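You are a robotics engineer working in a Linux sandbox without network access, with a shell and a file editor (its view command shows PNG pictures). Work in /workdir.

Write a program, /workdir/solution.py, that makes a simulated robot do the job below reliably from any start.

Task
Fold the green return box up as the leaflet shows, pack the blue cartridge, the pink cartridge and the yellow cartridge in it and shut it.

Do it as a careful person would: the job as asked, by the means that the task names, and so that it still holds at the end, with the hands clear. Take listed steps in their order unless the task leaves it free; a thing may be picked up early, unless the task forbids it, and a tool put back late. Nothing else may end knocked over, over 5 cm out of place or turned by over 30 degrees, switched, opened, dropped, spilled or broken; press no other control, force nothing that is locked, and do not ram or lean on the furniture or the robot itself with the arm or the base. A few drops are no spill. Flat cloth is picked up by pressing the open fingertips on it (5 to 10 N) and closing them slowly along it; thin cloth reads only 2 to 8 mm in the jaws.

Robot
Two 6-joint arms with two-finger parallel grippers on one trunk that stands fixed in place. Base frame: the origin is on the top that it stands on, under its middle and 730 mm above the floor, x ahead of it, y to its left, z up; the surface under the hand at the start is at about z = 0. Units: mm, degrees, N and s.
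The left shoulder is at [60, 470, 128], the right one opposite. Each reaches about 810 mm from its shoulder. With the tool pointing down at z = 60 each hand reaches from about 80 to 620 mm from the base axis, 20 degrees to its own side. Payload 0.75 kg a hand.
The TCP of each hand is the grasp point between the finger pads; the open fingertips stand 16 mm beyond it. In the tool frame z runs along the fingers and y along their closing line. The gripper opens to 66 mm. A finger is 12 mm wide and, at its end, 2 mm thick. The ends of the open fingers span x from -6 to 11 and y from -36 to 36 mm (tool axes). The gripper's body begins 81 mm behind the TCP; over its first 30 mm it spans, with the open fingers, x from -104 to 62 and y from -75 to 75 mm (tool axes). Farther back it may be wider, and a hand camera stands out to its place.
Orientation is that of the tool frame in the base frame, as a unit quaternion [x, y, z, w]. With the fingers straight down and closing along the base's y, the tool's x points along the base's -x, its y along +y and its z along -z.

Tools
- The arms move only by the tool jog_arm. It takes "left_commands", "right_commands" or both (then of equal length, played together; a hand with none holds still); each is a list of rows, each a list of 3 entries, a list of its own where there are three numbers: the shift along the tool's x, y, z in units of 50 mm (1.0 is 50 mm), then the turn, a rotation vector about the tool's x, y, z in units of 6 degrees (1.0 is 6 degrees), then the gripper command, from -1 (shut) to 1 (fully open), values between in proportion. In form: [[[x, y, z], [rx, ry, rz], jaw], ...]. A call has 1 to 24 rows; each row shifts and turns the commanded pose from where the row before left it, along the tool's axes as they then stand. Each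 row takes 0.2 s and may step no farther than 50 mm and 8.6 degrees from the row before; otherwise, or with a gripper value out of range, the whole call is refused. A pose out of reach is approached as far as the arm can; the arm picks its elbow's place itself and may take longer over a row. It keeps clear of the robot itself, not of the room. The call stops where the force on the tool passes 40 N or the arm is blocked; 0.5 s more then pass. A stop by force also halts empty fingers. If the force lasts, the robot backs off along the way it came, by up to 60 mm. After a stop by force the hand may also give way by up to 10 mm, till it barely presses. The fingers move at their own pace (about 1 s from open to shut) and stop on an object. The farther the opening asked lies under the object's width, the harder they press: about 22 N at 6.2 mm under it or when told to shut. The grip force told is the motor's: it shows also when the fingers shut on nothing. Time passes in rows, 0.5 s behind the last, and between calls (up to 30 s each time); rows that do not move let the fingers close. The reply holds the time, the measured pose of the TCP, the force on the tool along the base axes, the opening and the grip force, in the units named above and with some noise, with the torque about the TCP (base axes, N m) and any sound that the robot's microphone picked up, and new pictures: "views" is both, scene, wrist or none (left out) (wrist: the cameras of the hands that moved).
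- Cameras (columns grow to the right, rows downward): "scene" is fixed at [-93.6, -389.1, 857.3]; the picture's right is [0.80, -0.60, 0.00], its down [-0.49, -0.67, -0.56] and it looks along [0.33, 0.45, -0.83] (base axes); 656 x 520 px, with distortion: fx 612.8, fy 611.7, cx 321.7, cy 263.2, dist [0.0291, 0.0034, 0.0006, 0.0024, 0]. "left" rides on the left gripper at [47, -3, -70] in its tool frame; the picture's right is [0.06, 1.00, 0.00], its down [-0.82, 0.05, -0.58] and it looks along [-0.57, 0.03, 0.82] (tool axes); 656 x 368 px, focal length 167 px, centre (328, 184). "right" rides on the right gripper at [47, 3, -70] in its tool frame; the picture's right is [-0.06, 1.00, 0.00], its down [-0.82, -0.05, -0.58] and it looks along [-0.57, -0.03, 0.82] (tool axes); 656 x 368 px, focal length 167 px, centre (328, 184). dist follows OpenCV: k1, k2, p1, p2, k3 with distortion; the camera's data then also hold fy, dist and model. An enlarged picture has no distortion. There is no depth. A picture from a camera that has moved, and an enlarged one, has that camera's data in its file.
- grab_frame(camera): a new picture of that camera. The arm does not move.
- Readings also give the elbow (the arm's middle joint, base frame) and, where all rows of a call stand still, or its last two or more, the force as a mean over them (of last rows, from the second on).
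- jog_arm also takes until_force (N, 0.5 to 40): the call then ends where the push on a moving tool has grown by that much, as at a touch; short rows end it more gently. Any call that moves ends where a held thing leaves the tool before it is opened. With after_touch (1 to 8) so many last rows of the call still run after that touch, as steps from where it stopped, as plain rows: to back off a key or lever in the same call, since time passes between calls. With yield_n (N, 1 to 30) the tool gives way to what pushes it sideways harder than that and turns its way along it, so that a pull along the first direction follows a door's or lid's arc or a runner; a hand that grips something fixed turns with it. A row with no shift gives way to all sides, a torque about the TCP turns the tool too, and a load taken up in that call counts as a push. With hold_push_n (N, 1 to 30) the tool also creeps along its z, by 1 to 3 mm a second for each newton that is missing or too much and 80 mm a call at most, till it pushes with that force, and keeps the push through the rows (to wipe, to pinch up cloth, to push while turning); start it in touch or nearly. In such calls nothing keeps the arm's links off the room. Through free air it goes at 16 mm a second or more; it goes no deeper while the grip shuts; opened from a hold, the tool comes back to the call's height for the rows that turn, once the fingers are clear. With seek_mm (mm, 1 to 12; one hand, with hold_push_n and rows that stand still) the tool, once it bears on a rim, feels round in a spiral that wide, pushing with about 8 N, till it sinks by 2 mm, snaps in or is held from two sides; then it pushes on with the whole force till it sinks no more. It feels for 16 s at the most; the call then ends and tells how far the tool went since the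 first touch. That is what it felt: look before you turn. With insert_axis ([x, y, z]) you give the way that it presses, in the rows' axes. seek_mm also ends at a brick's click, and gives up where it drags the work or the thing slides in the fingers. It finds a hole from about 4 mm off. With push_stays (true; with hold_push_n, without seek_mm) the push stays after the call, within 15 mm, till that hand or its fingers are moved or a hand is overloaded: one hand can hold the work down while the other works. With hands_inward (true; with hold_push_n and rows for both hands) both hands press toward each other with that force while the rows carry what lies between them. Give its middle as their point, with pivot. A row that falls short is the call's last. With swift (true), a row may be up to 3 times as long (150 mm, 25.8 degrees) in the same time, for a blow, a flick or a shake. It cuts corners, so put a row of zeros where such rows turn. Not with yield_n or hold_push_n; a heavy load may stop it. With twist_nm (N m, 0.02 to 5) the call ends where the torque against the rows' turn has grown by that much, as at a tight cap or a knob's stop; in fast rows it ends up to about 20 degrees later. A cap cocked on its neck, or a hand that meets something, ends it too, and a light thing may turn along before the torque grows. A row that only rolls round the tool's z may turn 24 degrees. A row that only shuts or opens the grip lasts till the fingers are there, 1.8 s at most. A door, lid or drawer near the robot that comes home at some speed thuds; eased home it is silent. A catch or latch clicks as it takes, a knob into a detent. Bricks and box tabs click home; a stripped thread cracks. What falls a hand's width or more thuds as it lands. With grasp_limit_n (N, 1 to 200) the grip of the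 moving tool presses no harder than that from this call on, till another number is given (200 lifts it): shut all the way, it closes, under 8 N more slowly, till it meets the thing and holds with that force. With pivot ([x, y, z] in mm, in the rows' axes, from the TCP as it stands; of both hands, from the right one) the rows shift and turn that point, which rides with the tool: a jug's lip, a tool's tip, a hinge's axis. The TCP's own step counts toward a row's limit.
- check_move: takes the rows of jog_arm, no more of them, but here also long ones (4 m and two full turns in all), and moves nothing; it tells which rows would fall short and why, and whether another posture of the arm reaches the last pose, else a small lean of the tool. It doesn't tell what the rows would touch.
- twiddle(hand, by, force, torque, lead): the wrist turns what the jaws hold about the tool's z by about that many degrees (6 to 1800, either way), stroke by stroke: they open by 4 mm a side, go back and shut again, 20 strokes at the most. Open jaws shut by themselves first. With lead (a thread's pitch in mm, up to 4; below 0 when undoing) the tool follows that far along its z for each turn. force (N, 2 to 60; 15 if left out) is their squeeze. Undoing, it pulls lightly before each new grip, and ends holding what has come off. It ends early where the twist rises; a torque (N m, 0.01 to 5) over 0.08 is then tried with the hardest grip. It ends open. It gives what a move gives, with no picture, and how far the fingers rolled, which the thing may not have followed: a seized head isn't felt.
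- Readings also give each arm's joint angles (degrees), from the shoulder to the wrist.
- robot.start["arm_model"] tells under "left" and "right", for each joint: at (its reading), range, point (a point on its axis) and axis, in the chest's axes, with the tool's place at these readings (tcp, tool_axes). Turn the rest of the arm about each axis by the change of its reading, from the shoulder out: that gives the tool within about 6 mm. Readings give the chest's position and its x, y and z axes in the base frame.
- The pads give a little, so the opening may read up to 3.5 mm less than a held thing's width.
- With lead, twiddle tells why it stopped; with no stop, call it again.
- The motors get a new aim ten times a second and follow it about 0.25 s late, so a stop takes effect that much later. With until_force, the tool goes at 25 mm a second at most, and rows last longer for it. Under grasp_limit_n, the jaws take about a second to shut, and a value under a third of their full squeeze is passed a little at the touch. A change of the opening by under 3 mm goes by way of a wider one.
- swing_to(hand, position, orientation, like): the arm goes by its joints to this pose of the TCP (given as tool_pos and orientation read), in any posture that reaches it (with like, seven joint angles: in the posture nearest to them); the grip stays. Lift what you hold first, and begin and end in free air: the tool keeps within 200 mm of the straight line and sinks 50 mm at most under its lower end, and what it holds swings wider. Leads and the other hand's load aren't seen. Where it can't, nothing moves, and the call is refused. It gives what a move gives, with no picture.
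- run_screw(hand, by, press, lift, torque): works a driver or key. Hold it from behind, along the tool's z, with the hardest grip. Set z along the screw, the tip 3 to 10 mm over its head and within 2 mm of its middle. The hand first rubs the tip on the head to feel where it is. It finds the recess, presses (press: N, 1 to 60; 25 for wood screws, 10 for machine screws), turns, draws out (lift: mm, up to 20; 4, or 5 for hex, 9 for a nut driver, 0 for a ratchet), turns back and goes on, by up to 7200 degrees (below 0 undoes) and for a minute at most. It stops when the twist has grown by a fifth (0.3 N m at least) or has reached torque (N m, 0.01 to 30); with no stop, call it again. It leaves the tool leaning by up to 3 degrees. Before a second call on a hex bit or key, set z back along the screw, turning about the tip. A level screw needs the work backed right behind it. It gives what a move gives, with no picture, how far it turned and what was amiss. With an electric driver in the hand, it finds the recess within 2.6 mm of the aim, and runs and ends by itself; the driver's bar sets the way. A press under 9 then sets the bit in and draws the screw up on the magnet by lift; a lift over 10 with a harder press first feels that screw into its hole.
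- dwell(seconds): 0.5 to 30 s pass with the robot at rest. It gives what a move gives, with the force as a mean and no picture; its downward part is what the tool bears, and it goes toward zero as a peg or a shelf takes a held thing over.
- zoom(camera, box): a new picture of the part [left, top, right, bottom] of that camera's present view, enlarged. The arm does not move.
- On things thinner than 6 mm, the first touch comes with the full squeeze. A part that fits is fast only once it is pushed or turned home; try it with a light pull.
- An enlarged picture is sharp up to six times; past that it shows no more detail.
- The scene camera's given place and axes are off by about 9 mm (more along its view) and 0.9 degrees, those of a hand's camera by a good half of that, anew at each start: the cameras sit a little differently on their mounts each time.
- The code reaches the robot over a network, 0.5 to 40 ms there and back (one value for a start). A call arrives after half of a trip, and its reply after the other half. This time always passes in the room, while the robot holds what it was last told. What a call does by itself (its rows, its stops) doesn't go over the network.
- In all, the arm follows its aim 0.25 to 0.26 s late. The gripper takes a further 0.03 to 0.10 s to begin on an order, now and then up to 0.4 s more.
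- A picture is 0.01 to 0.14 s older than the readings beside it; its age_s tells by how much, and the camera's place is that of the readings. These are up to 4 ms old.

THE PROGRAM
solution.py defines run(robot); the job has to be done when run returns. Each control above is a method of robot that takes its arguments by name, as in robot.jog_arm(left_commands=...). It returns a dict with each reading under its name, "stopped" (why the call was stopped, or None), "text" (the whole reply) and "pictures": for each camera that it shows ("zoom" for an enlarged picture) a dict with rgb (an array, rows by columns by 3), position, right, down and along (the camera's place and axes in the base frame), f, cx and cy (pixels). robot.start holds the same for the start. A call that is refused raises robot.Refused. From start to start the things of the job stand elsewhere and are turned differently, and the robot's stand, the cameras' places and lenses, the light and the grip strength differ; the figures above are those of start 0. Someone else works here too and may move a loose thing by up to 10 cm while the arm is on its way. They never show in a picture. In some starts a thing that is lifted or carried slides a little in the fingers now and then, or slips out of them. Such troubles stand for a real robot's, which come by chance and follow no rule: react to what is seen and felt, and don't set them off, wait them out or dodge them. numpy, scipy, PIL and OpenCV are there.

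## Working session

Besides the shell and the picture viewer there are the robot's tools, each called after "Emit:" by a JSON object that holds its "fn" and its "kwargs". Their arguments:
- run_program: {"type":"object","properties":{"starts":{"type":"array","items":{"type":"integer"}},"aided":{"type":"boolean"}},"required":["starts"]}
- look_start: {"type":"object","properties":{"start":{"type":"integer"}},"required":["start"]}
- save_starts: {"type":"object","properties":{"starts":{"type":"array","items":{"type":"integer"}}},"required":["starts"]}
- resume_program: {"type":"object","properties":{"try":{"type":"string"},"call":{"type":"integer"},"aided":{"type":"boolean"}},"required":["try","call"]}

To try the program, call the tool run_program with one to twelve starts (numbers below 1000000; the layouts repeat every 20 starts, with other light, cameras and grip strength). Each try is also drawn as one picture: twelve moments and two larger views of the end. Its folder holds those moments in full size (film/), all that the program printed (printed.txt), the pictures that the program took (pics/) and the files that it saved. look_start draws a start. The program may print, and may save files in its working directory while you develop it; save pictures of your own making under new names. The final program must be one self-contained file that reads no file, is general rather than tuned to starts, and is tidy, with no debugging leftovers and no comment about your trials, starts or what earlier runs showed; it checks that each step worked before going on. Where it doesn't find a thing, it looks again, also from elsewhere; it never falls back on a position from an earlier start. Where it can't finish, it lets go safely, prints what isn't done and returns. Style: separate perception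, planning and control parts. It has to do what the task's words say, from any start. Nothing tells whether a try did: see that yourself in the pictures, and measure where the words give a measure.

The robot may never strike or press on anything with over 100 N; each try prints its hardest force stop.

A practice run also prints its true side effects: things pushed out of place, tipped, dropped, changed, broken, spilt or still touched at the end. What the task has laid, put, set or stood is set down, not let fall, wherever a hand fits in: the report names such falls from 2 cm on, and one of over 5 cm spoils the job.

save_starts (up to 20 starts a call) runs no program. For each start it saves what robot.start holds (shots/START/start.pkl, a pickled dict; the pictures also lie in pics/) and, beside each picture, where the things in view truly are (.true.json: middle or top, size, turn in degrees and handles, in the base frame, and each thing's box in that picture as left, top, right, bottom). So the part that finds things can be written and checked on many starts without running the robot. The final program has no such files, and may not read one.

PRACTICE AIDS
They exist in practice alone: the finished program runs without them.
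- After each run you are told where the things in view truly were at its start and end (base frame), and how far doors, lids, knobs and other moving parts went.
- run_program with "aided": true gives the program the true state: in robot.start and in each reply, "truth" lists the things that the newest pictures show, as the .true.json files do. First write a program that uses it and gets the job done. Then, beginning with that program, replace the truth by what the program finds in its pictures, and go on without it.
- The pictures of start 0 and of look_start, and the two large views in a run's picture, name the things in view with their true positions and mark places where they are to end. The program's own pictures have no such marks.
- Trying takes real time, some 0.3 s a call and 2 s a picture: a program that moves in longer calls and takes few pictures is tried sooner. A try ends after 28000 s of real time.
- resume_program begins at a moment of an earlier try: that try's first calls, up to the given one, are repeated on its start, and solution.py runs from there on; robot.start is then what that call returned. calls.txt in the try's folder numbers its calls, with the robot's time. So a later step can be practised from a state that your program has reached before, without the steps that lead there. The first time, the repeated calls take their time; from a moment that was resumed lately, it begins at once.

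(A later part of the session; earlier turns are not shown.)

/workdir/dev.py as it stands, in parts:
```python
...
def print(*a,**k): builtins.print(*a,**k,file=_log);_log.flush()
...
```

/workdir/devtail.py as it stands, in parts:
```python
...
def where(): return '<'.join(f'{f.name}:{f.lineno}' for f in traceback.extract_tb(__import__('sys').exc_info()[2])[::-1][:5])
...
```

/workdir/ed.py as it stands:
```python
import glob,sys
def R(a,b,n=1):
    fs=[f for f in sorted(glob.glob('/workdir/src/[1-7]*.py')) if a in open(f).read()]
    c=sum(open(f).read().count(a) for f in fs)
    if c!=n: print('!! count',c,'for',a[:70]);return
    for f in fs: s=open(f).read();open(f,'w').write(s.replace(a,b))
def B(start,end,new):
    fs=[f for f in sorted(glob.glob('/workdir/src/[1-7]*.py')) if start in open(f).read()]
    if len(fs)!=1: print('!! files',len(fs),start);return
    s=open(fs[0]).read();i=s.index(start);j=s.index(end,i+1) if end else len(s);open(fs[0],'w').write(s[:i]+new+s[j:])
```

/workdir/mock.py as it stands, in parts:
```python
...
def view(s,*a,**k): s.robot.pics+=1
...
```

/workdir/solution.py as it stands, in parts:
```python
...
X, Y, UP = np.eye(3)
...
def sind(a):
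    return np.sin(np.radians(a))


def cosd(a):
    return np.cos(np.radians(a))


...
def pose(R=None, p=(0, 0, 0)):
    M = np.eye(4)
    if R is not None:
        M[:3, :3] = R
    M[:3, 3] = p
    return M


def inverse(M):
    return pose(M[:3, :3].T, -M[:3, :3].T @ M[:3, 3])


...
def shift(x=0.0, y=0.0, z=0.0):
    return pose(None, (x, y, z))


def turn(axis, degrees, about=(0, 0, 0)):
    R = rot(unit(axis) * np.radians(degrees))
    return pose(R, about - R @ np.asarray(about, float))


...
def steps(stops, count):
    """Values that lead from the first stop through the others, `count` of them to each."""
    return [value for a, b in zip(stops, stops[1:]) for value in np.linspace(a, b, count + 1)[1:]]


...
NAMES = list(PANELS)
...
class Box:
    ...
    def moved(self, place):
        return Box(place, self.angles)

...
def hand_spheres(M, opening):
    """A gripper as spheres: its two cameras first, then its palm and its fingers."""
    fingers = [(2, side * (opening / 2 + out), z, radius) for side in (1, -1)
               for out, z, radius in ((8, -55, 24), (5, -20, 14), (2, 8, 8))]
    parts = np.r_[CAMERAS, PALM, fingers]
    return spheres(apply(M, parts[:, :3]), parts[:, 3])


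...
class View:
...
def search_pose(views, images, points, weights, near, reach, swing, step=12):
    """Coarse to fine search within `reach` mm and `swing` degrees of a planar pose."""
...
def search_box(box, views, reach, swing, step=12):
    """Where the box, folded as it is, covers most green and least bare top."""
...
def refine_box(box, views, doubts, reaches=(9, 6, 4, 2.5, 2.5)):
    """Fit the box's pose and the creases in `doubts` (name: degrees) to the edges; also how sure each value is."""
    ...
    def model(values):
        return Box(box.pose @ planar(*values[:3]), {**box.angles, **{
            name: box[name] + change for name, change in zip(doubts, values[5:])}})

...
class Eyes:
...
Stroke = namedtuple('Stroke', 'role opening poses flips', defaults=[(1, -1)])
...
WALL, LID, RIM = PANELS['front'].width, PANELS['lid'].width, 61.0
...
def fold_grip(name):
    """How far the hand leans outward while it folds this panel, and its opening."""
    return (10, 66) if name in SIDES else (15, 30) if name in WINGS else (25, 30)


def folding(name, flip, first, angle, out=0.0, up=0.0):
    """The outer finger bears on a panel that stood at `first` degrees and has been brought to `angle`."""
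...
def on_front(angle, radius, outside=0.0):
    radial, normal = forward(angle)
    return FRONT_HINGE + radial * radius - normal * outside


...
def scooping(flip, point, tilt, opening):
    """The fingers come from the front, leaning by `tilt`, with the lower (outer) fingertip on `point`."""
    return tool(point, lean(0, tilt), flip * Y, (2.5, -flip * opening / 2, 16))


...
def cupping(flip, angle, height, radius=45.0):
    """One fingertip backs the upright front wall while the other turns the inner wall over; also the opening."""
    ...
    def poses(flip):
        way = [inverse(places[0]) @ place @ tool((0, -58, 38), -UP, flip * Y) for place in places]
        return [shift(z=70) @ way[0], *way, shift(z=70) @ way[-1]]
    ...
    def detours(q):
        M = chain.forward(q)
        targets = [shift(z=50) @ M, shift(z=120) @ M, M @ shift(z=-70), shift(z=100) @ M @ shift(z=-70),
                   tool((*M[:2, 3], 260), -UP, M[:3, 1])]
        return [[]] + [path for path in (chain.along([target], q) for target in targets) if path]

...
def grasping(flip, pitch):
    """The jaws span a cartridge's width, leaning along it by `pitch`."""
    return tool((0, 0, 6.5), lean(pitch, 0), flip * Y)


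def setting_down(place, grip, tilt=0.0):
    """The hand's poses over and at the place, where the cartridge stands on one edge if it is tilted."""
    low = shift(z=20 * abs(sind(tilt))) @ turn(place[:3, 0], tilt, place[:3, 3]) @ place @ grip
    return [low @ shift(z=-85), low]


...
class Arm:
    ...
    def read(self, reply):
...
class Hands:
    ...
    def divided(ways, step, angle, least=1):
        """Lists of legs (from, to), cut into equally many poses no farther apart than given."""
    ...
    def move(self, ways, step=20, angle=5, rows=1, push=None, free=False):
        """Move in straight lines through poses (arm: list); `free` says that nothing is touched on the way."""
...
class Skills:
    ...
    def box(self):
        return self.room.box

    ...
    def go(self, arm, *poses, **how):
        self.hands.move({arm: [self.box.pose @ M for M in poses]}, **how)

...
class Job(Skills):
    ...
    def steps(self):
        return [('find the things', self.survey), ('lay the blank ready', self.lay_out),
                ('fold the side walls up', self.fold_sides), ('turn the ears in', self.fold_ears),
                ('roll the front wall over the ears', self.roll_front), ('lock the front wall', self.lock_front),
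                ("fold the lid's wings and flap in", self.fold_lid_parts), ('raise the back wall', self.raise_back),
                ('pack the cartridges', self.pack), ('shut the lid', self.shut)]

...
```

```bash
cd /workdir; python - <<'E'
import cv2
im=cv2.imread('start0/pics/000_scene.png');print(im.shape)
E
```

```text
(520, 656, 3)
```

View /workdir/start0/pics/000_scene.png

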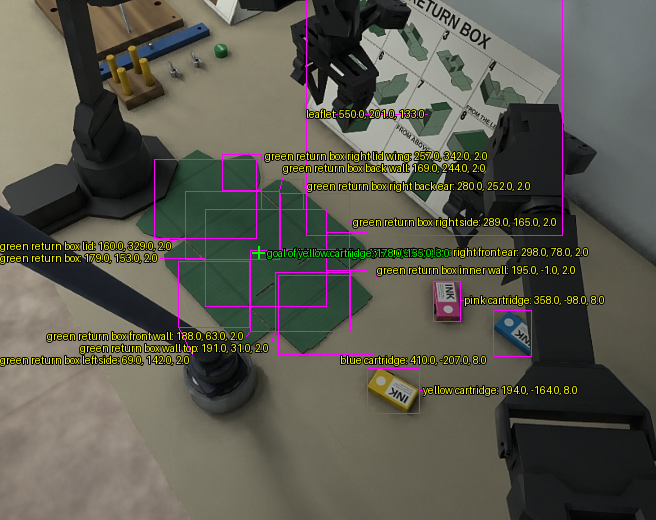

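```bash
cd /workdir; cat > e.py <<'E'
exec(open('/workdir/ed.py').read())
R('''    return Stroke('rear', fold_grip(name)[1], lambda flip: [
        folding(name, flip, first, first, 13, 75), folding(name, flip, first, first, 13), folding(name, flip, first, 140)])
''','''    return Stroke('rear', fold_grip(name)[1], lambda flip: [
        folding(name, flip, first, *stop) for stop in ((first, 13, 75), (first, 13), (140,))])
''')
R('''    span = np.array([0, -55 + radius * sind(angle) - 1.5 * cosd(angle), RIM + radius * cosd(angle) + 1.5 * sind(angle)]) \\
        - outer
''','''    inner = (0, -55 + radius * sind(angle) - 1.5 * cosd(angle), RIM + radius * cosd(angle) + 1.5 * sind(angle))
    span = inner - outer
''')
R('''    scooping(flip, (0, -175, 110), 30, 44), scooping(flip, (0, -175, 30), 56, 44), scooping(flip, (0, -150, 14), 56, 44),
    cupping(''','''    scooping(flip, (0, -175, 110), 30, 44), scooping(flip, (0, -175, 30), 56, 44),
    scooping(flip, (0, -150, 14), 56, 44), cupping(''')
R('''    return np.concatenate([hand_spheres(place @ M, stroke.opening) for flip in stroke.flips for M in stroke.poses(flip)])
''','''    return np.concatenate([hand_spheres(place @ M, stroke.opening)
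                           for flip in stroke.flips for M in stroke.poses(flip)])
''')
R('''    routes = sorted(([start, *first, *last, goal] for first, last in product(detours(start), detours(goal))), key=length)
    routes += [[start, *first, arm.home, *last, goal] for first, last in product(detours(start)[:3], detours(goal)[:3])]
''','''    outs, ins = detours(start), detours(goal)
    routes = sorted(([start, *first, *last, goal] for first, last in product(outs, ins)), key=length)
    routes += [[start, *first, arm.home, *last, goal] for first, last in product(outs[:3], ins[:3])]
''')
R('''VIEWS = [(10, 0, 0, 270, 0), (25, 0, 90, 280, 60), (25, 0, -90, 280, -60), (15, 25, 45, 240, -80), (15, -25, -45, 240, 80),
         (40, 0, 0, 300, 0), (35, 25, -130, 260, 40), (35, -25, 130, 260, -40), (0, 0, -60, 200, -110)]
''','''# The views for calibrating: the four values that `viewpoint` takes, and where along the blank the camera aims.
VIEWS = [(10, 0, 0, 270, 0), (25, 0, 90, 280, 60), (25, 0, -90, 280, -60),
         (15, 25, 45, 240, -80), (15, -25, -45, 240, 80), (40, 0, 0, 300, 0),
         (35, 25, -130, 260, 40), (35, -25, 130, 260, -40), (0, 0, -60, 200, -110)]
''')
R('''                ends = {way: setting_down(place @ turn(UP, 90 - 90 * way), grasping(*key), tilt * way) for way in (1, -1)}
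''','''                ends = {way: setting_down(place @ turn(UP, 90 - 90 * way), grasping(*key), tilt * way)
                        for way in (1, -1)}
''')
R('''        for point, tilt, arm.opening in (((0, -135, 14), 56, 44), ((0, -112, 17), 56, 44), (on_front(40, 50, 1.5), 56, 44),
                                         (on_front(60, 48, 1.5), 46, 48), (on_front(75, 46, 1.5), 36, 52),
                                         (on_front(92, 44, 1.5), 22, 55)):
''','''        for point, tilt, arm.opening in RAISING:
''')
R('''CUP = Stroke('front', 44''','''# The lower fingertip's way while it raises the front wall, with the hand's lean and opening.
RAISING = [((0, -135, 14), 56, 44), ((0, -112, 17), 56, 44), (on_front(40, 50, 1.5), 56, 44),
           (on_front(60, 48, 1.5), 46, 48), (on_front(75, 46, 1.5), 36, 52), (on_front(92, 44, 1.5), 22, 55)]
CUP = Stroke('front', 44''')
R('''        self.hands.move({guide: [shift(*self.box.pose[:3, :3] @ way) @ guide.goal for way in ((0, -25, 8), (0, -60, 30))]})
''','''        leaving = inverse(self.box.pose) @ guide.goal
        self.go(guide, shift(0, -25, 8) @ leaving, shift(0, -60, 30) @ leaving)
''')
R('''    steps = np.arange(-reach, reach + 0.1, 0.5)
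    lines = edges.pixels[:, None] + steps[:, None] *''','''    marks = np.arange(-reach, reach + 0.1, 0.5)
    lines = edges.pixels[:, None] + marks[:, None] *''')
R("np.where(ends, steps[:-1] + 0.5","np.where(ends, marks[:-1] + 0.5")
R('''        steps = []
        for arm, path in paths.items():''','''        legs = []
        for arm, path in paths.items():''')
R("            steps.append(list(zip(poses, poses[1:])))","            legs.append(list(zip(poses, poses[1:])))")
R("self.divided(steps, 48, 8.3)","self.divided(legs, 48, 8.3)")
R('''to the edges; also how sure each value is."""''','''to the edges."""''')
R('''        result = least_squares(residuals, scaled, max_nfev=5)
        scaled = result.x
    errors = np.sqrt(np.diag(np.linalg.inv(result.jac.T @ result.jac))) * spread
    return model(scaled * spread), {'place': np.hypot(*errors[:2]), 'yaw': errors[2], **dict(zip(doubts, errors[5:]))}
''','''        scaled = least_squares(residuals, scaled, max_nfev=5).x
    return model(scaled * spread)
''')
R("box, _ = refine_box(box, views, {}, (9, 5))","box = refine_box(box, views, {}, (9, 5))")
R('''    box, _ = refine_box(box, views, {name: 5.0 if name in ranges else 2.0 for name in NAMES
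                                     if name''','''    box = refine_box(box, views, {name: 5.0 if name in ranges else 2.0 for name in NAMES
                                  if name''')
R('''    place, score = search_pose(views, [view.kind for view in views], points, np.ones(len(points), np.float32),
                               box.pose, reach, swing, step)
    return box.moved(place), score
''','''    return box.moved(search_pose(views, [view.kind for view in views], points, np.ones(len(points), np.float32),
                                 box.pose, reach, swing)[0])
''')
R("def search_box(box, views, reach, swing, step=12):","def search_box(box, views, reach, swing):")
R("search_box(self.room.box, views, 144, 42)[0]","search_box(self.room.box, views, 144, 42)")
E
python e.py; grep -n "refine_box\|search_box" src/*.py devtail.py mock.py; ./build final; awk 'length>120{print FILENAME": "FNR": "$0}' solution.py; grep -n -E "log\(|snap|SNAP|note_|truth" solution.py; python - <<'E'
import re
s=open('solution.py').read()
for n in re.findall(r'^\s*def (\w+)',s,re.M)+re.findall(r'^([A-Z_]{2,}) =',s,re.M):
    if len(re.findall(r'\b'+n+r'\b',s))<2: print('unused',n)
print(re.findall(r'\n\n\n\n+.*',s))
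E
cat mock.py | head -40
```

```text
src/3vision.py:85:def search_box(box, views, reach, swing):
src/3vision.py:226:def refine_box(box, views, doubts, reaches=(9, 6, 4, 2.5, 2.5)):
src/3vision.py:250:        box = refine_box(box, views, {}, (9, 5))
src/3vision.py:256:    box = refine_box(box, views, {name: 5.0 if name in ranges else 2.0 for name in NAMES
src/3vision.py:446:            box, fits = fit_box(search_box(self.room.box, views, 144, 42), views, ranges)
1972:        """Press on the front wall's top, so that the tabs snap into the floor."""
unused __getitem__
unused run
[]
import pickle,json,glob,time,sys,traceback
src=''.join(l for f in sorted(glob.glob('src/[1-7]*.py')) for l in open(f) if '# DEV' not in l or 'TROUBLE' in l)
open('/tmp/mocksrc.py','w').write(src);exec(compile(src,'/tmp/mocksrc.py','exec'))
np.set_printoptions(precision=0,suppress=True,linewidth=200)
Chain.COMPLIANCE=Chain.COMPLIANCE*0;Chain.FRICTION=Chain.FRICTION*1e-3;Chain.FRICTION_PER_NM=Chain.FRICTION*0
def log(*a): print('   ',*a)
def where(): return '<'.join(f'{f.name}:{f.lineno}' for f in traceback.extract_tb(sys.exc_info()[2])[::-1][:5])
class Rb:
    Refused=KeyError
    def __init__(s,st): s.start=st;s.rows=0;s.calls=0;s.pics=0
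def send(s,commands,**o):
    s.robot.calls+=1;s.robot.rows+=len(next(iter(commands.values())))+2.5
    for a,p in commands.items():
        a.command=a.reading=p[-1];a.measured=a.q.copy();a.squeeze=9
        a.width=a.opening if a.opening else (37 if any(f.name=='carry' for f in traceback.extract_stack()) else 2)
def wait(s,t): s.robot.rows+=5*t
Hands.send=send;Hands.wait=wait
def press(s,a,f,t=0): a.push=-f*UP;s.clicks+=f==28;s.clicks+=f==28;s.robot.rows+=12;return True
Hands.press=press
def look(s,arms,r=None): s.robot.pics+=1+len(arms);return []
Eyes.look=look
def view(s,*a,**k): s.robot.pics+=1
Eyes.view=view;Eyes.find_all=lambda s,v:None;Eyes.find_cartridge=lambda s,c,v,t:True;Eyes.shoot=lambda s,a=None:view(s) or True;Eyes.end_batch=lambda s:True
_c=Skills.carry
def carry(s,c,p,t=0): _c(s,c,p,t);O.append(f'{c[0]}{s.room.cartridges[c].pose[:2,3]}' if not s.room.packed(c) else c[0])
Skills.carry=carry
_d=Skills.drag
_t=Skills.tow
def wrapd(f,n):
    def g(s,p):
        r=f(s,p);b=s.box.pose
        if r: O.append(f'{n}{b[:2,3]}{yaw_of(b):.0f}')
        return r
    return g
drag=wrapd(_d,'drag');Skills.tow=wrapd(_t,'tow')
Skills.drag=drag
_l=Skills.look_from
def lf(s,*a):
    r=_l(s,*a)
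    if not r: O.append('x'+a[0].hand[0])
```

```bash
cd /workdir; timeout 500 python mock.py 8 16 2>&1 | tail -30 | cut -c1-200; ./build "TRIES={}"; tail -1 solution.py
```

```text
8 |0 b[420. -70.] drag[230.  55.]0 xr |1 |2 |3 |4 |5 p[ 420. -245.] tow[220. -55.]0 |6 |7 b p y |8 |9 sim 1104s calls 414 pics 214 cpu 10
16 xr |0 p[385. 350.] y[ 420. -105.] drag[230.  55.]-0 xr |1 |2 |3 |4 |5 tow[220. -55.]-0 |6 |7 b p y |8 |9 sim 1079s calls 415 pics 212 cpu 11
TRIES={}
```

Emit:
{"fn": "run_program", "kwargs": {"starts": [100,101,102,103,106,107,108,109,110,112,114,115]}}

```text
start 100: the program ran to its end; ended at 1425 s after 937 calls; force stops 0; side effects: none; picture: runs/081_start100/film.png
truly, at the start (base frame, mm): green return box middle [179.0, 153.0, 2.0], turned 6.0 degrees; blue cartridge middle [410.0, -207.0, 8.0], turned 98.0 degrees; green return box inside top [178.0, 155.0, 3.0], turned 6.0 degrees; pink cartridge middle [358.0, -98.0, 8.0], turned -127.0 degrees; yellow cartridge middle [194.0, -164.0, 8.0], turned 111.0 degrees; green return box right front ear middle [298.0, 78.0, 2.0], turned to -0.0 degrees (shut 90.0, open 0.0); green return box right side middle [289.0, 165.0, 2.0], turned to -0.0 degrees (shut 90.0, open 0.0); green return box right back ear middle [280.0, 252.0, 2.0], turned to 0.0 degrees (shut 90.0, open 0.0); green return box front wall middle [188.0, 63.0, 2.0], turned to -0.0 degrees (shut 90.0, open 0.0); green return box wall top middle [191.0, 31.0, 2.0], turned to -0.0 degrees (shut 90.0, open 0.0); leaflet middle [550.0, 201.0, 133.0], turned -88.0 degrees; green return box inner wall middle [195.0, -1.0, 2.0], turned to -0.0 degrees (shut 90.0, open 0.0); green return box back wall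 middle [169.0, 244.0, 2.0], turned to -0.0 degrees (shut 90.0, open 0.0); green return box right lid wing middle [257.0, 342.0, 2.0], turned to 0.0 degrees (shut 90.0, open 0.0); green return box left front ear middle [78.0, 55.0, 2.0], turned to -0.0 degrees (shut 90.0, open 0.0); green return box left side middle [69.0, 142.0, 2.0], turned to -0.0 degrees (shut 90.0, open 0.0)
truly, at the end (base frame, mm): green return box middle [200.0, -56.0, 2.0], turned -3.0 degrees; blue cartridge middle [154.0, -52.0, 11.0], turned 86.0 degrees; green return box inside top [201.0, -54.0, 3.0], turned -3.0 degrees; guide post middle [219.0, 641.0, 43.0], turned 90.0 degrees; guide post middle [171.0, 641.0, 43.0], turned 90.0 degrees; guide post middle [219.0, 689.0, 43.0], turned 90.0 degrees; wing nut middle [285.0, 665.0, 12.0], turned -90.0 degrees; guide post middle [171.0, 689.0, 43.0], turned 90.0 degrees; green return box wall top middle [197.0, -114.0, 59.0], turned to 91.3 degrees (shut 90.0, open 0.0); wing nut middle [340.0, 665.0, 12.0], turned -90.0 degrees; green return box front wall middle [197.0, -118.0, 31.0], turned to 89.5 degrees (shut 90.0, open 0.0); green return box inner wall middle [197.0, -111.0, 31.0], turned to 88.0 degrees (shut 90.0, open 0.0); bale marker middle [400.0, 665.0, 9.0], turned -90.0 degrees; green return box lid flap middle [197.0, -106.0, 33.0], turned to 86.8 degrees (shut 90.0, open 0.0); green return box left front ear middle [145.0, -111.0, 31.0], turned to 89.6 degrees (shut 90.0, open 0.0); leaflet middle [550.0, 201.0, 133.0], turned -88.0 degrees
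truly, parts that move: green return box right front ear turns from 90 (shut) to 0 (open) degrees: -0 at the start, -67.8 to 145.7 on the way, 89.6 at the end; green return box right side turns from 90 (shut) to 0 (open) degrees: -0 at the start, -0 to 157.9 on the way, 89.9 at the end; green return box right back ear turns from 90 (shut) to 0 (open) degrees: 0 at the start, -67.7 to 160.8 on the way, 90.5 at the end; green return box front wall turns from 90 (shut) to 0 (open) degrees: -0 at the start, -0.2 to 90.5 on the way, 89.5 at the end; green return box wall top turns from 90 (shut) to 0 (open) degrees: -0 at the start, -0.9 to 96.6 on the way, 91.3 at the end; green return box inner wall turns from 90 (shut) to 0 (open) degrees: -0 at the start, -0 to 108.9 on the way, 88 at the end; green return box back wall turns from 90 (shut) to 0 (open) degrees: -0 at the start, -0.8 to 90.5 on the way, 87.9 at the end; green return box right lid wing turns from 90 (shut) to 0 (open) degrees: 0 at the start, 0 to 161.3 on the way, 92.3 at the end
done

start 101: the program ran to its end; ended at 1350 s after 875 calls; force stops 0; side effects: none; picture: runs/081_start101/film.png
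truly, at the start (base frame, mm): green return box middle [263.0, 135.0, 2.0], turned 17.0 degrees; blue cartridge middle [178.0, -237.0, 8.0], turned 156.0 degrees; green return box inside top [263.0, 136.0, 3.0], turned 17.0 degrees; pink cartridge middle [350.0, -104.0, 8.0], turned 66.0 degrees; yellow cartridge middle [184.0, -110.0, 8.0], turned -118.0 degrees; green return box front wall middle [290.0, 48.0, 2.0], turned to -0.0 degrees (shut 90.0, open 0.0); green return box right front ear middle [395.0, 84.0, 2.0], turned to -0.0 degrees (shut 90.0, open 0.0); green return box wall top middle [300.0, 17.0, 2.0], turned to -0.0 degrees (shut 90.0, open 0.0); green return box inner wall middle [309.0, -13.0, 2.0], turned to -0.0 degrees (shut 90.0, open 0.0); green return box right side middle [369.0, 168.0, 2.0], turned to -0.0 degrees (shut 90.0, open 0.0); green return box left front ear middle [184.0, 18.0, 2.0], turned to -0.0 degrees (shut 90.0, open 0.0); green return box left side middle [158.0, 102.0, 2.0], turned to -0.0 degrees (shut 90.0, open 0.0); green return box right back ear middle [343.0, 251.0, 2.0], turned to 0.0 degrees (shut 90.0, open 0.0); green return box back wall middle [236.0, 221.0, 2.0], turned to -0.0 degrees (shut 90.0, open 0.0); leaflet middle [605.0, 168.0, 133.0], turned -93.0 degrees; green return box left back ear middle [132.0, 185.0, 2.0], turned to 0.0 degrees (shut 90.0, open 0.0)
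truly, at the end (base frame, mm): green return box middle [217.0, -63.0, 2.0], turned 3.0 degrees; blue cartridge middle [168.0, -62.0, 11.0], turned -87.0 degrees; green return box inside top [217.0, -61.0, 3.0], turned 3.0 degrees; guide post middle [269.0, 591.0, 43.0], turned 90.0 degrees; guide post middle [221.0, 591.0, 43.0], turned 90.0 degrees; guide post middle [269.0, 639.0, 43.0], turned 90.0 degrees; guide post middle [221.0, 639.0, 43.0], turned 90.0 degrees; wing nut middle [335.0, 615.0, 12.0], turned -90.0 degrees; wing nut middle [390.0, 615.0, 12.0], turned -90.0 degrees; green return box wall top middle [220.0, -121.0, 59.0], turned to 92.6 degrees (shut 90.0, open 0.0); bale marker middle [450.0, 615.0, 9.0], turned -90.0 degrees; green return box front wall middle [220.0, -124.0, 31.0], turned to 89.5 degrees (shut 90.0, open 0.0); green return box inner wall middle [220.0, -117.0, 31.0], turned to 86.7 degrees (shut 90.0, open 0.0); green return box lid flap middle [220.0, -113.0, 32.0], turned to 86.3 degrees (shut 90.0, open 0.0); green return box left front ear middle [168.0, -124.0, 31.0], turned to 89.6 degrees (shut 90.0, open 0.0); green return box lid middle [216.0, -56.0, 58.0], turned to 93.5 degrees (shut 90.0, open 0.0)
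truly, parts that move: green return box front wall turns from 90 (shut) to 0 (open) degrees: -0 at the start, -0.4 to 90.5 on the way, 89.5 at the end; green return box right front ear turns from 90 (shut) to 0 (open) degrees: -0 at the start, -44.4 to 151.3 on the way, 89.6 at the end; green return box wall top turns from 90 (shut) to 0 (open) degrees: -0 at the start, -0.6 to 97.2 on the way, 92.6 at the end; green return box inner wall turns from 90 (shut) to 0 (open) degrees: -0 at the start, -0 to 109.3 on the way, 86.7 at the end; green return box right side turns from 90 (shut) to 0 (open) degrees: -0 at the start, -0 to 151 on the way, 89.9 at the end; green return box left front ear turns from 90 (shut) to 0 (open) degrees: -0 at the start, -43.9 to 146.9 on the way, 89.6 at the end; green return box left side turns from 90 (shut) to 0 (open) degrees: -0 at the start, -0 to 150.9 on the way, 89.9 at the end; green return box right back ear turns from 90 (shut) to 0 (open) degrees: 0 at the start, -44.3 to 160.3 on the way, 90.7 at the end
done

start 102: the program ran to its end; ended at 1423 s after 919 calls; force stops 0; side effects: none; picture: runs/081_start102/film.png
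truly, at the start (base frame, mm): green return box middle [208.0, 85.0, 2.0], turned 50.0 degrees; blue cartridge middle [220.0, -245.0, 8.0], turned 104.0 degrees; green return box inside top [206.0, 86.0, 3.0], turned 50.0 degrees; pink cartridge middle [341.0, -148.0, 8.0], turned 17.0 degrees; yellow cartridge middle [535.0, -198.0, 8.0], turned -174.0 degrees; green return box right front ear middle [346.0, 114.0, 2.0], turned to -0.0 degrees (shut 90.0, open 0.0); green return box right side middle [279.0, 170.0, 2.0], turned to -0.0 degrees (shut 90.0, open 0.0); green return box front wall middle [277.0, 27.0, 2.0], turned to -0.0 degrees (shut 90.0, open 0.0); green return box wall top middle [302.0, 6.0, 2.0], turned to -0.0 degrees (shut 90.0, open 0.0); green return box inner wall middle [326.0, -14.0, 2.0], turned to -0.0 degrees (shut 90.0, open 0.0); green return box right back ear middle [212.0, 226.0, 2.0], turned to 0.0 degrees (shut 90.0, open 0.0); leaflet middle [602.0, 117.0, 133.0], turned -89.0 degrees; green return box back wall middle [138.0, 144.0, 2.0], turned to -0.0 degrees (shut 90.0, open 0.0); green return box left front ear middle [204.0, -56.0, 2.0], turned to -0.0 degrees (shut 90.0, open 0.0); green return box left side middle [137.0, 0.0, 2.0], turned to -0.0 degrees (shut 90.0, open 0.0); green return box right lid wing middle [133.0, 275.0, 2.0], turned to 0.0 degrees (shut 90.0, open 0.0)
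truly, at the end (base frame, mm): green return box middle [235.0, -40.0, 2.0], turned 1.0 degrees; green return box inside top [235.0, -38.0, 3.0], turned 1.0 degrees; guide post middle [269.0, 591.0, 43.0], turned 90.0 degrees; guide post middle [221.0, 591.0, 43.0], turned 90.0 degrees; guide post middle [269.0, 639.0, 43.0], turned 90.0 degrees; guide post middle [221.0, 639.0, 43.0], turned 90.0 degrees; wing nut middle [335.0, 615.0, 12.0], turned -90.0 degrees; wing nut middle [390.0, 615.0, 12.0], turned -90.0 degrees; bale marker middle [450.0, 615.0, 9.0], turned -90.0 degrees; green return box wall top middle [236.0, -98.0, 59.0], turned to 91.6 degrees (shut 90.0, open 0.0); green return box front wall middle [236.0, -102.0, 31.0], turned to 89.5 degrees (shut 90.0, open 0.0); green return box inner wall middle [236.0, -95.0, 31.0], turned to 87.7 degrees (shut 90.0, open 0.0); green return box lid flap middle [236.0, -90.0, 35.0], turned to 87.9 degrees (shut 90.0, open 0.0); green return box lid middle [235.0, -33.0, 60.0], turned to 91.9 degrees (shut 90.0, open 0.0); green return box right lid wing middle [310.0, -34.0, 39.0], turned to 95.1 degrees (shut 90.0, open 0.0); green return box right side middle [316.0, -38.0, 31.0], turned to 89.8 degrees (shut 90.0, open 0.0)
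truly, parts that move: green return box right front ear turns from 90 (shut) to 0 (open) degrees: -0 at the start, -33.2 to 145.6 on the way, 89.6 at the end; green return box right side turns from 90 (shut) to 0 (open) degrees: -0 at the start, -0 to 148.2 on the way, 89.8 at the end; green return box front wall turns from 90 (shut) to 0 (open) degrees: -0 at the start, -0.2 to 90.5 on the way, 89.5 at the end; green return box wall top turns from 90 (shut) to 0 (open) degrees: -0 at the start, -0.6 to 96.9 on the way, 91.6 at the end; green return box inner wall turns from 90 (shut) to 0 (open) degrees: -0 at the start, -0 to 100.4 on the way, 87.7 at the end; green return box right back ear turns from 90 (shut) to 0 (open) degrees: 0 at the start, -33.2 to 160 on the way, 92.4 at the end; green return box back wall turns from 90 (shut) to 0 (open) degrees: -0 at the start, -0.8 to 90.5 on the way, 87.9 at the end; green return box left front ear turns from 90 (shut) to 0 (open) degrees: -0 at the start, -46.7 to 147.5 on the way, 89.6 at the end
done

start 103: the program ran to its end; ended at 1310 s after 788 calls; force stops 0; side effects: ink box front is still touched; ink box inner is still touched; picture: runs/081_start103/film.png
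truly, at the start (base frame, mm): green return box middle [143.0, 134.0, 2.0], turned -21.0 degrees; blue cartridge middle [234.0, -64.0, 8.0], turned -19.0 degrees; green return box inside top [144.0, 135.0, 3.0], turned -21.0 degrees; pink cartridge middle [347.0, 15.0, 8.0], turned 167.0 degrees; yellow cartridge middle [217.0, -208.0, 8.0], turned 133.0 degrees; leaflet middle [514.0, 120.0, 133.0], turned -90.0 degrees; green return box right back ear middle [278.0, 177.0, 2.0], turned to 0.0 degrees (shut 90.0, open 0.0); green return box right lid wing middle [298.0, 267.0, 2.0], turned to 0.0 degrees (shut 90.0, open 0.0); green return box right side middle [247.0, 95.0, 2.0], turned to -0.0 degrees (shut 90.0, open 0.0); green return box lid middle [206.0, 299.0, 2.0], turned to -0.0 degrees (shut 90.0, open 0.0); green return box back wall middle [175.0, 219.0, 2.0], turned to -0.0 degrees (shut 90.0, open 0.0); green return box right front ear middle [216.0, 13.0, 2.0], turned to -0.0 degrees (shut 90.0, open 0.0); green return box lid flap middle [234.0, 374.0, 2.0], turned to -0.0 degrees (shut 90.0, open 0.0); green return box inner wall middle [88.0, -11.0, 2.0], turned to -0.0 degrees (shut 90.0, open 0.0); green return box wall top middle [100.0, 19.0, 2.0], turned to -0.0 degrees (shut 90.0, open 0.0); green return box front wall middle [111.0, 49.0, 2.0], turned to -0.0 degrees (shut 90.0, open 0.0)
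truly, at the end (base frame, mm): green return box middle [262.0, -374.0, 196.0], turned -2.0 degrees; blue cartridge middle [416.0, -173.0, 8.0], turned 0.0 degrees; green return box inside top [262.0, -372.0, 197.0], turned -2.0 degrees; pink cartridge middle [416.0, -243.0, 8.0], turned 0.0 degrees; yellow cartridge middle [419.0, -314.0, 8.0], turned -1.0 degrees; green return box front wall middle [260.0, -416.0, 250.0], turned to 88.3 degrees (shut 90.0, open 0.0); green return box inner wall middle [261.0, -399.0, 248.0], turned to 95.0 degrees (shut 90.0, open 0.0); green return box wall top middle [261.0, -401.0, 277.0], turned to 63.5 degrees (shut 90.0, open 0.0); green return box right side middle [343.0, -363.0, 222.0], turned to 90.4 degrees (shut 90.0, open 0.0); green return box left side middle [181.0, -358.0, 222.0], turned to 90.3 degrees (shut 90.0, open 0.0); green return box right back ear middle [316.0, -312.0, 196.0], turned to 91.6 degrees (shut 90.0, open 0.0); green return box left back ear middle [212.0, -308.0, 195.0], turned to 91.3 degrees (shut 90.0, open 0.0); green return box back wall middle [264.0, -294.0, 154.0], turned to -0.7 degrees (shut 90.0, open 0.0); green return box lid middle [267.0, -218.0, 114.0], turned to 0.1 degrees (shut 90.0, open 0.0); green return box right lid wing middle [365.0, -218.0, 114.0], turned to 0.2 degrees (shut 90.0, open 0.0); green return box left lid wing middle [169.0, -213.0, 113.0], turned to 0.0 degrees (shut 90.0, open 0.0)
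truly, parts that move: green return box right back ear turns from 90 (shut) to 0 (open) degrees: 0 at the start, -46.9 to 159.8 on the way, 91.6 at the end; green return box right lid wing turns from 90 (shut) to 0 (open) degrees: 0 at the start, 0 to 0.4 on the way, 0.2 at the end; green return box right side turns from 90 (shut) to 0 (open) degrees: -0 at the start, -0 to 151.7 on the way, 90.4 at the end; green return box lid turns from 90 (shut) to 0 (open) degrees: -0 at the start, -1.4 to 1 on the way, 0.1 at the end; green return box back wall turns from 90 (shut) to 0 (open) degrees: -0 at the start, -3.6 to 1 on the way, -0.7 at the end; green return box right front ear turns from 90 (shut) to 0 (open) degrees: -0 at the start, -46.9 to 146.5 on the way, 89.5 at the end; green return box lid flap turns from 90 (shut) to 0 (open) degrees: -0 at the start, -0 to 0.9 on the way, 0.8 at the end; green return box inner wall turns from 90 (shut) to 0 (open) degrees: -0 at the start, -0 to 111.3 on the way, 95 at the end
Stopped lock the front wall the box does not show as expected

start 106: the program ran to its end; ended at 1510 s after 960 calls; force stops 0; side effects: none; picture: runs/081_start106/film.png
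truly, at the start (base frame, mm): green return box middle [251.0, 197.0, 2.0], turned -153.0 degrees; blue cartridge middle [179.0, -54.0, 8.0], turned 145.0 degrees; green return box inside top [252.0, 195.0, 3.0], turned -153.0 degrees; pink cartridge middle [449.0, -160.0, 8.0], turned 108.0 degrees; yellow cartridge middle [306.0, -234.0, 8.0], turned 64.0 degrees; green return box lid flap middle [369.0, -32.0, 2.0], turned to -0.0 degrees (shut 90.0, open 0.0); green return box right lid wing middle [246.0, -7.0, 2.0], turned to 0.0 degrees (shut 90.0, open 0.0); green return box back wall middle [293.0, 116.0, 2.0], turned to -0.0 degrees (shut 90.0, open 0.0); green return box left back ear middle [389.0, 170.0, 2.0], turned to 0.0 degrees (shut 90.0, open 0.0); green return box lid middle [332.0, 40.0, 2.0], turned to -0.0 degrees (shut 90.0, open 0.0); green return box left side middle [349.0, 248.0, 2.0], turned to -0.0 degrees (shut 90.0, open 0.0); green return box left lid wing middle [420.0, 83.0, 2.0], turned to 0.0 degrees (shut 90.0, open 0.0); green return box right back ear middle [193.0, 68.0, 2.0], turned to 0.0 degrees (shut 90.0, open 0.0); green return box right side middle [153.0, 146.0, 2.0], turned to -0.0 degrees (shut 90.0, open 0.0); green return box front wall middle [209.0, 277.0, 2.0], turned to -0.0 degrees (shut 90.0, open 0.0); green return box left front ear middle [309.0, 325.0, 2.0], turned to -0.0 degrees (shut 90.0, open 0.0)
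truly, at the end (base frame, mm): green return box middle [212.0, 94.0, 2.0], turned -177.0 degrees; pink cartridge middle [168.0, 90.0, 11.0], turned 91.0 degrees; green return box wall top middle [210.0, 153.0, 59.0], turned to 92.2 degrees (shut 90.0, open 0.0); green return box front wall middle [209.0, 156.0, 31.0], turned to 89.5 degrees (shut 90.0, open 0.0); green return box inner wall middle [210.0, 149.0, 31.0], turned to 87.1 degrees (shut 90.0, open 0.0); green return box lid flap middle [210.0, 144.0, 34.0], turned to 87.3 degrees (shut 90.0, open 0.0); green return box right front ear middle [157.0, 150.0, 31.0], turned to 89.6 degrees (shut 90.0, open 0.0); green return box lid middle [212.0, 87.0, 59.0], turned to 92.5 degrees (shut 90.0, open 0.0); green return box left lid wing middle [288.0, 93.0, 38.0], turned to 93.2 degrees (shut 90.0, open 0.0); green return box left side middle [294.0, 98.0, 31.0], turned to 89.7 degrees (shut 90.0, open 0.0); green return box right lid wing middle [137.0, 87.0, 38.0], turned to 94.9 degrees (shut 90.0, open 0.0); green return box right side middle [131.0, 91.0, 31.0], turned to 89.7 degrees (shut 90.0, open 0.0); green return box back wall middle [215.0, 32.0, 31.0], turned to 87.9 degrees (shut 90.0, open 0.0); green return box right back ear middle [163.0, 34.0, 31.0], turned to 90.1 degrees (shut 90.0, open 0.0)
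truly, parts that move: green return box lid flap turns from 90 (shut) to 0 (open) degrees: -0 at the start, -0 to 135.7 on the way, 87.3 at the end; green return box right lid wing turns from 90 (shut) to 0 (open) degrees: 0 at the start, 0 to 159.9 on the way, 94.9 at the end; green return box back wall turns from 90 (shut) to 0 (open) degrees: -0 at the start, -0.9 to 90.5 on the way, 87.9 at the end; green return box left back ear turns from 90 (shut) to 0 (open) degrees: 0 at the start, -27.9 to 158.8 on the way, 90.3 at the end; green return box lid turns from 90 (shut) to 0 (open) degrees: -0 at the start, -0.2 to 93.8 on the way, 92.5 at the end; green return box left side turns from 90 (shut) to 0 (open) degrees: -0 at the start, -0 to 146.6 on the way, 89.7 at the end; green return box left lid wing turns from 90 (shut) to 0 (open) degrees: 0 at the start, 0 to 157.4 on the way, 93.2 at the end; green return box right back ear turns from 90 (shut) to 0 (open) degrees: 0 at the start, -49.2 to 158.8 on the way, 90.1 at the end
done

start 107: the program ran to its end; ended at 1408 s after 902 calls; force stops 0; side effects: none; picture: runs/081_start107/film.png
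truly, at the start (base frame, mm): green return box middle [170.0, 201.0, 2.0], turned 1.0 degrees; blue cartridge middle [228.0, -38.0, 8.0], turned -15.0 degrees; green return box inside top [170.0, 203.0, 3.0], turned 1.0 degrees; pink cartridge middle [249.0, -238.0, 8.0], turned -133.0 degrees; yellow cartridge middle [379.0, -103.0, 8.0], turned -108.0 degrees; green return box right side middle [281.0, 203.0, 2.0], turned to -0.0 degrees (shut 90.0, open 0.0); green return box right front ear middle [282.0, 116.0, 2.0], turned to -0.0 degrees (shut 90.0, open 0.0); green return box right back ear middle [279.0, 291.0, 2.0], turned to 0.0 degrees (shut 90.0, open 0.0); green return box front wall middle [172.0, 110.0, 2.0], turned to -0.0 degrees (shut 90.0, open 0.0); green return box wall top middle [173.0, 78.0, 2.0], turned to -0.0 degrees (shut 90.0, open 0.0); green return box back wall middle [168.0, 292.0, 2.0], turned to -0.0 degrees (shut 90.0, open 0.0); green return box inner wall middle [173.0, 46.0, 2.0], turned to -0.0 degrees (shut 90.0, open 0.0); leaflet middle [568.0, 192.0, 133.0], turned -91.0 degrees; green return box right lid wing middle [264.0, 382.0, 2.0], turned to 0.0 degrees (shut 90.0, open 0.0); green return box lid middle [166.0, 377.0, 2.0], turned to -0.0 degrees (shut 90.0, open 0.0); green return box left side middle [59.0, 199.0, 2.0], turned to -0.0 degrees (shut 90.0, open 0.0)
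truly, at the end (base frame, mm): green return box middle [226.0, -64.0, 2.0], turned 3.0 degrees; blue cartridge middle [181.0, -62.0, 11.0], turned 93.0 degrees; green return box inside top [226.0, -62.0, 3.0], turned 3.0 degrees; guide post middle [219.0, 641.0, 43.0], turned 90.0 degrees; guide post middle [171.0, 641.0, 43.0], turned 90.0 degrees; green return box wall top middle [229.0, -122.0, 59.0], turned to 91.9 degrees (shut 90.0, open 0.0); guide post middle [219.0, 689.0, 43.0], turned 90.0 degrees; wing nut middle [285.0, 665.0, 12.0], turned -90.0 degrees; wing nut middle [340.0, 665.0, 12.0], turned -90.0 degrees; guide post middle [171.0, 689.0, 43.0], turned 90.0 degrees; green return box front wall middle [229.0, -125.0, 31.0], turned to 89.5 degrees (shut 90.0, open 0.0); green return box inner wall middle [229.0, -118.0, 31.0], turned to 87.4 degrees (shut 90.0, open 0.0); green return box lid flap middle [229.0, -114.0, 34.0], turned to 87.4 degrees (shut 90.0, open 0.0); green return box left front ear middle [177.0, -124.0, 31.0], turned to 89.6 degrees (shut 90.0, open 0.0); bale marker middle [400.0, 665.0, 9.0], turned -90.0 degrees; green return box lid middle [226.0, -57.0, 59.0], turned to 92.5 degrees (shut 90.0, open 0.0)
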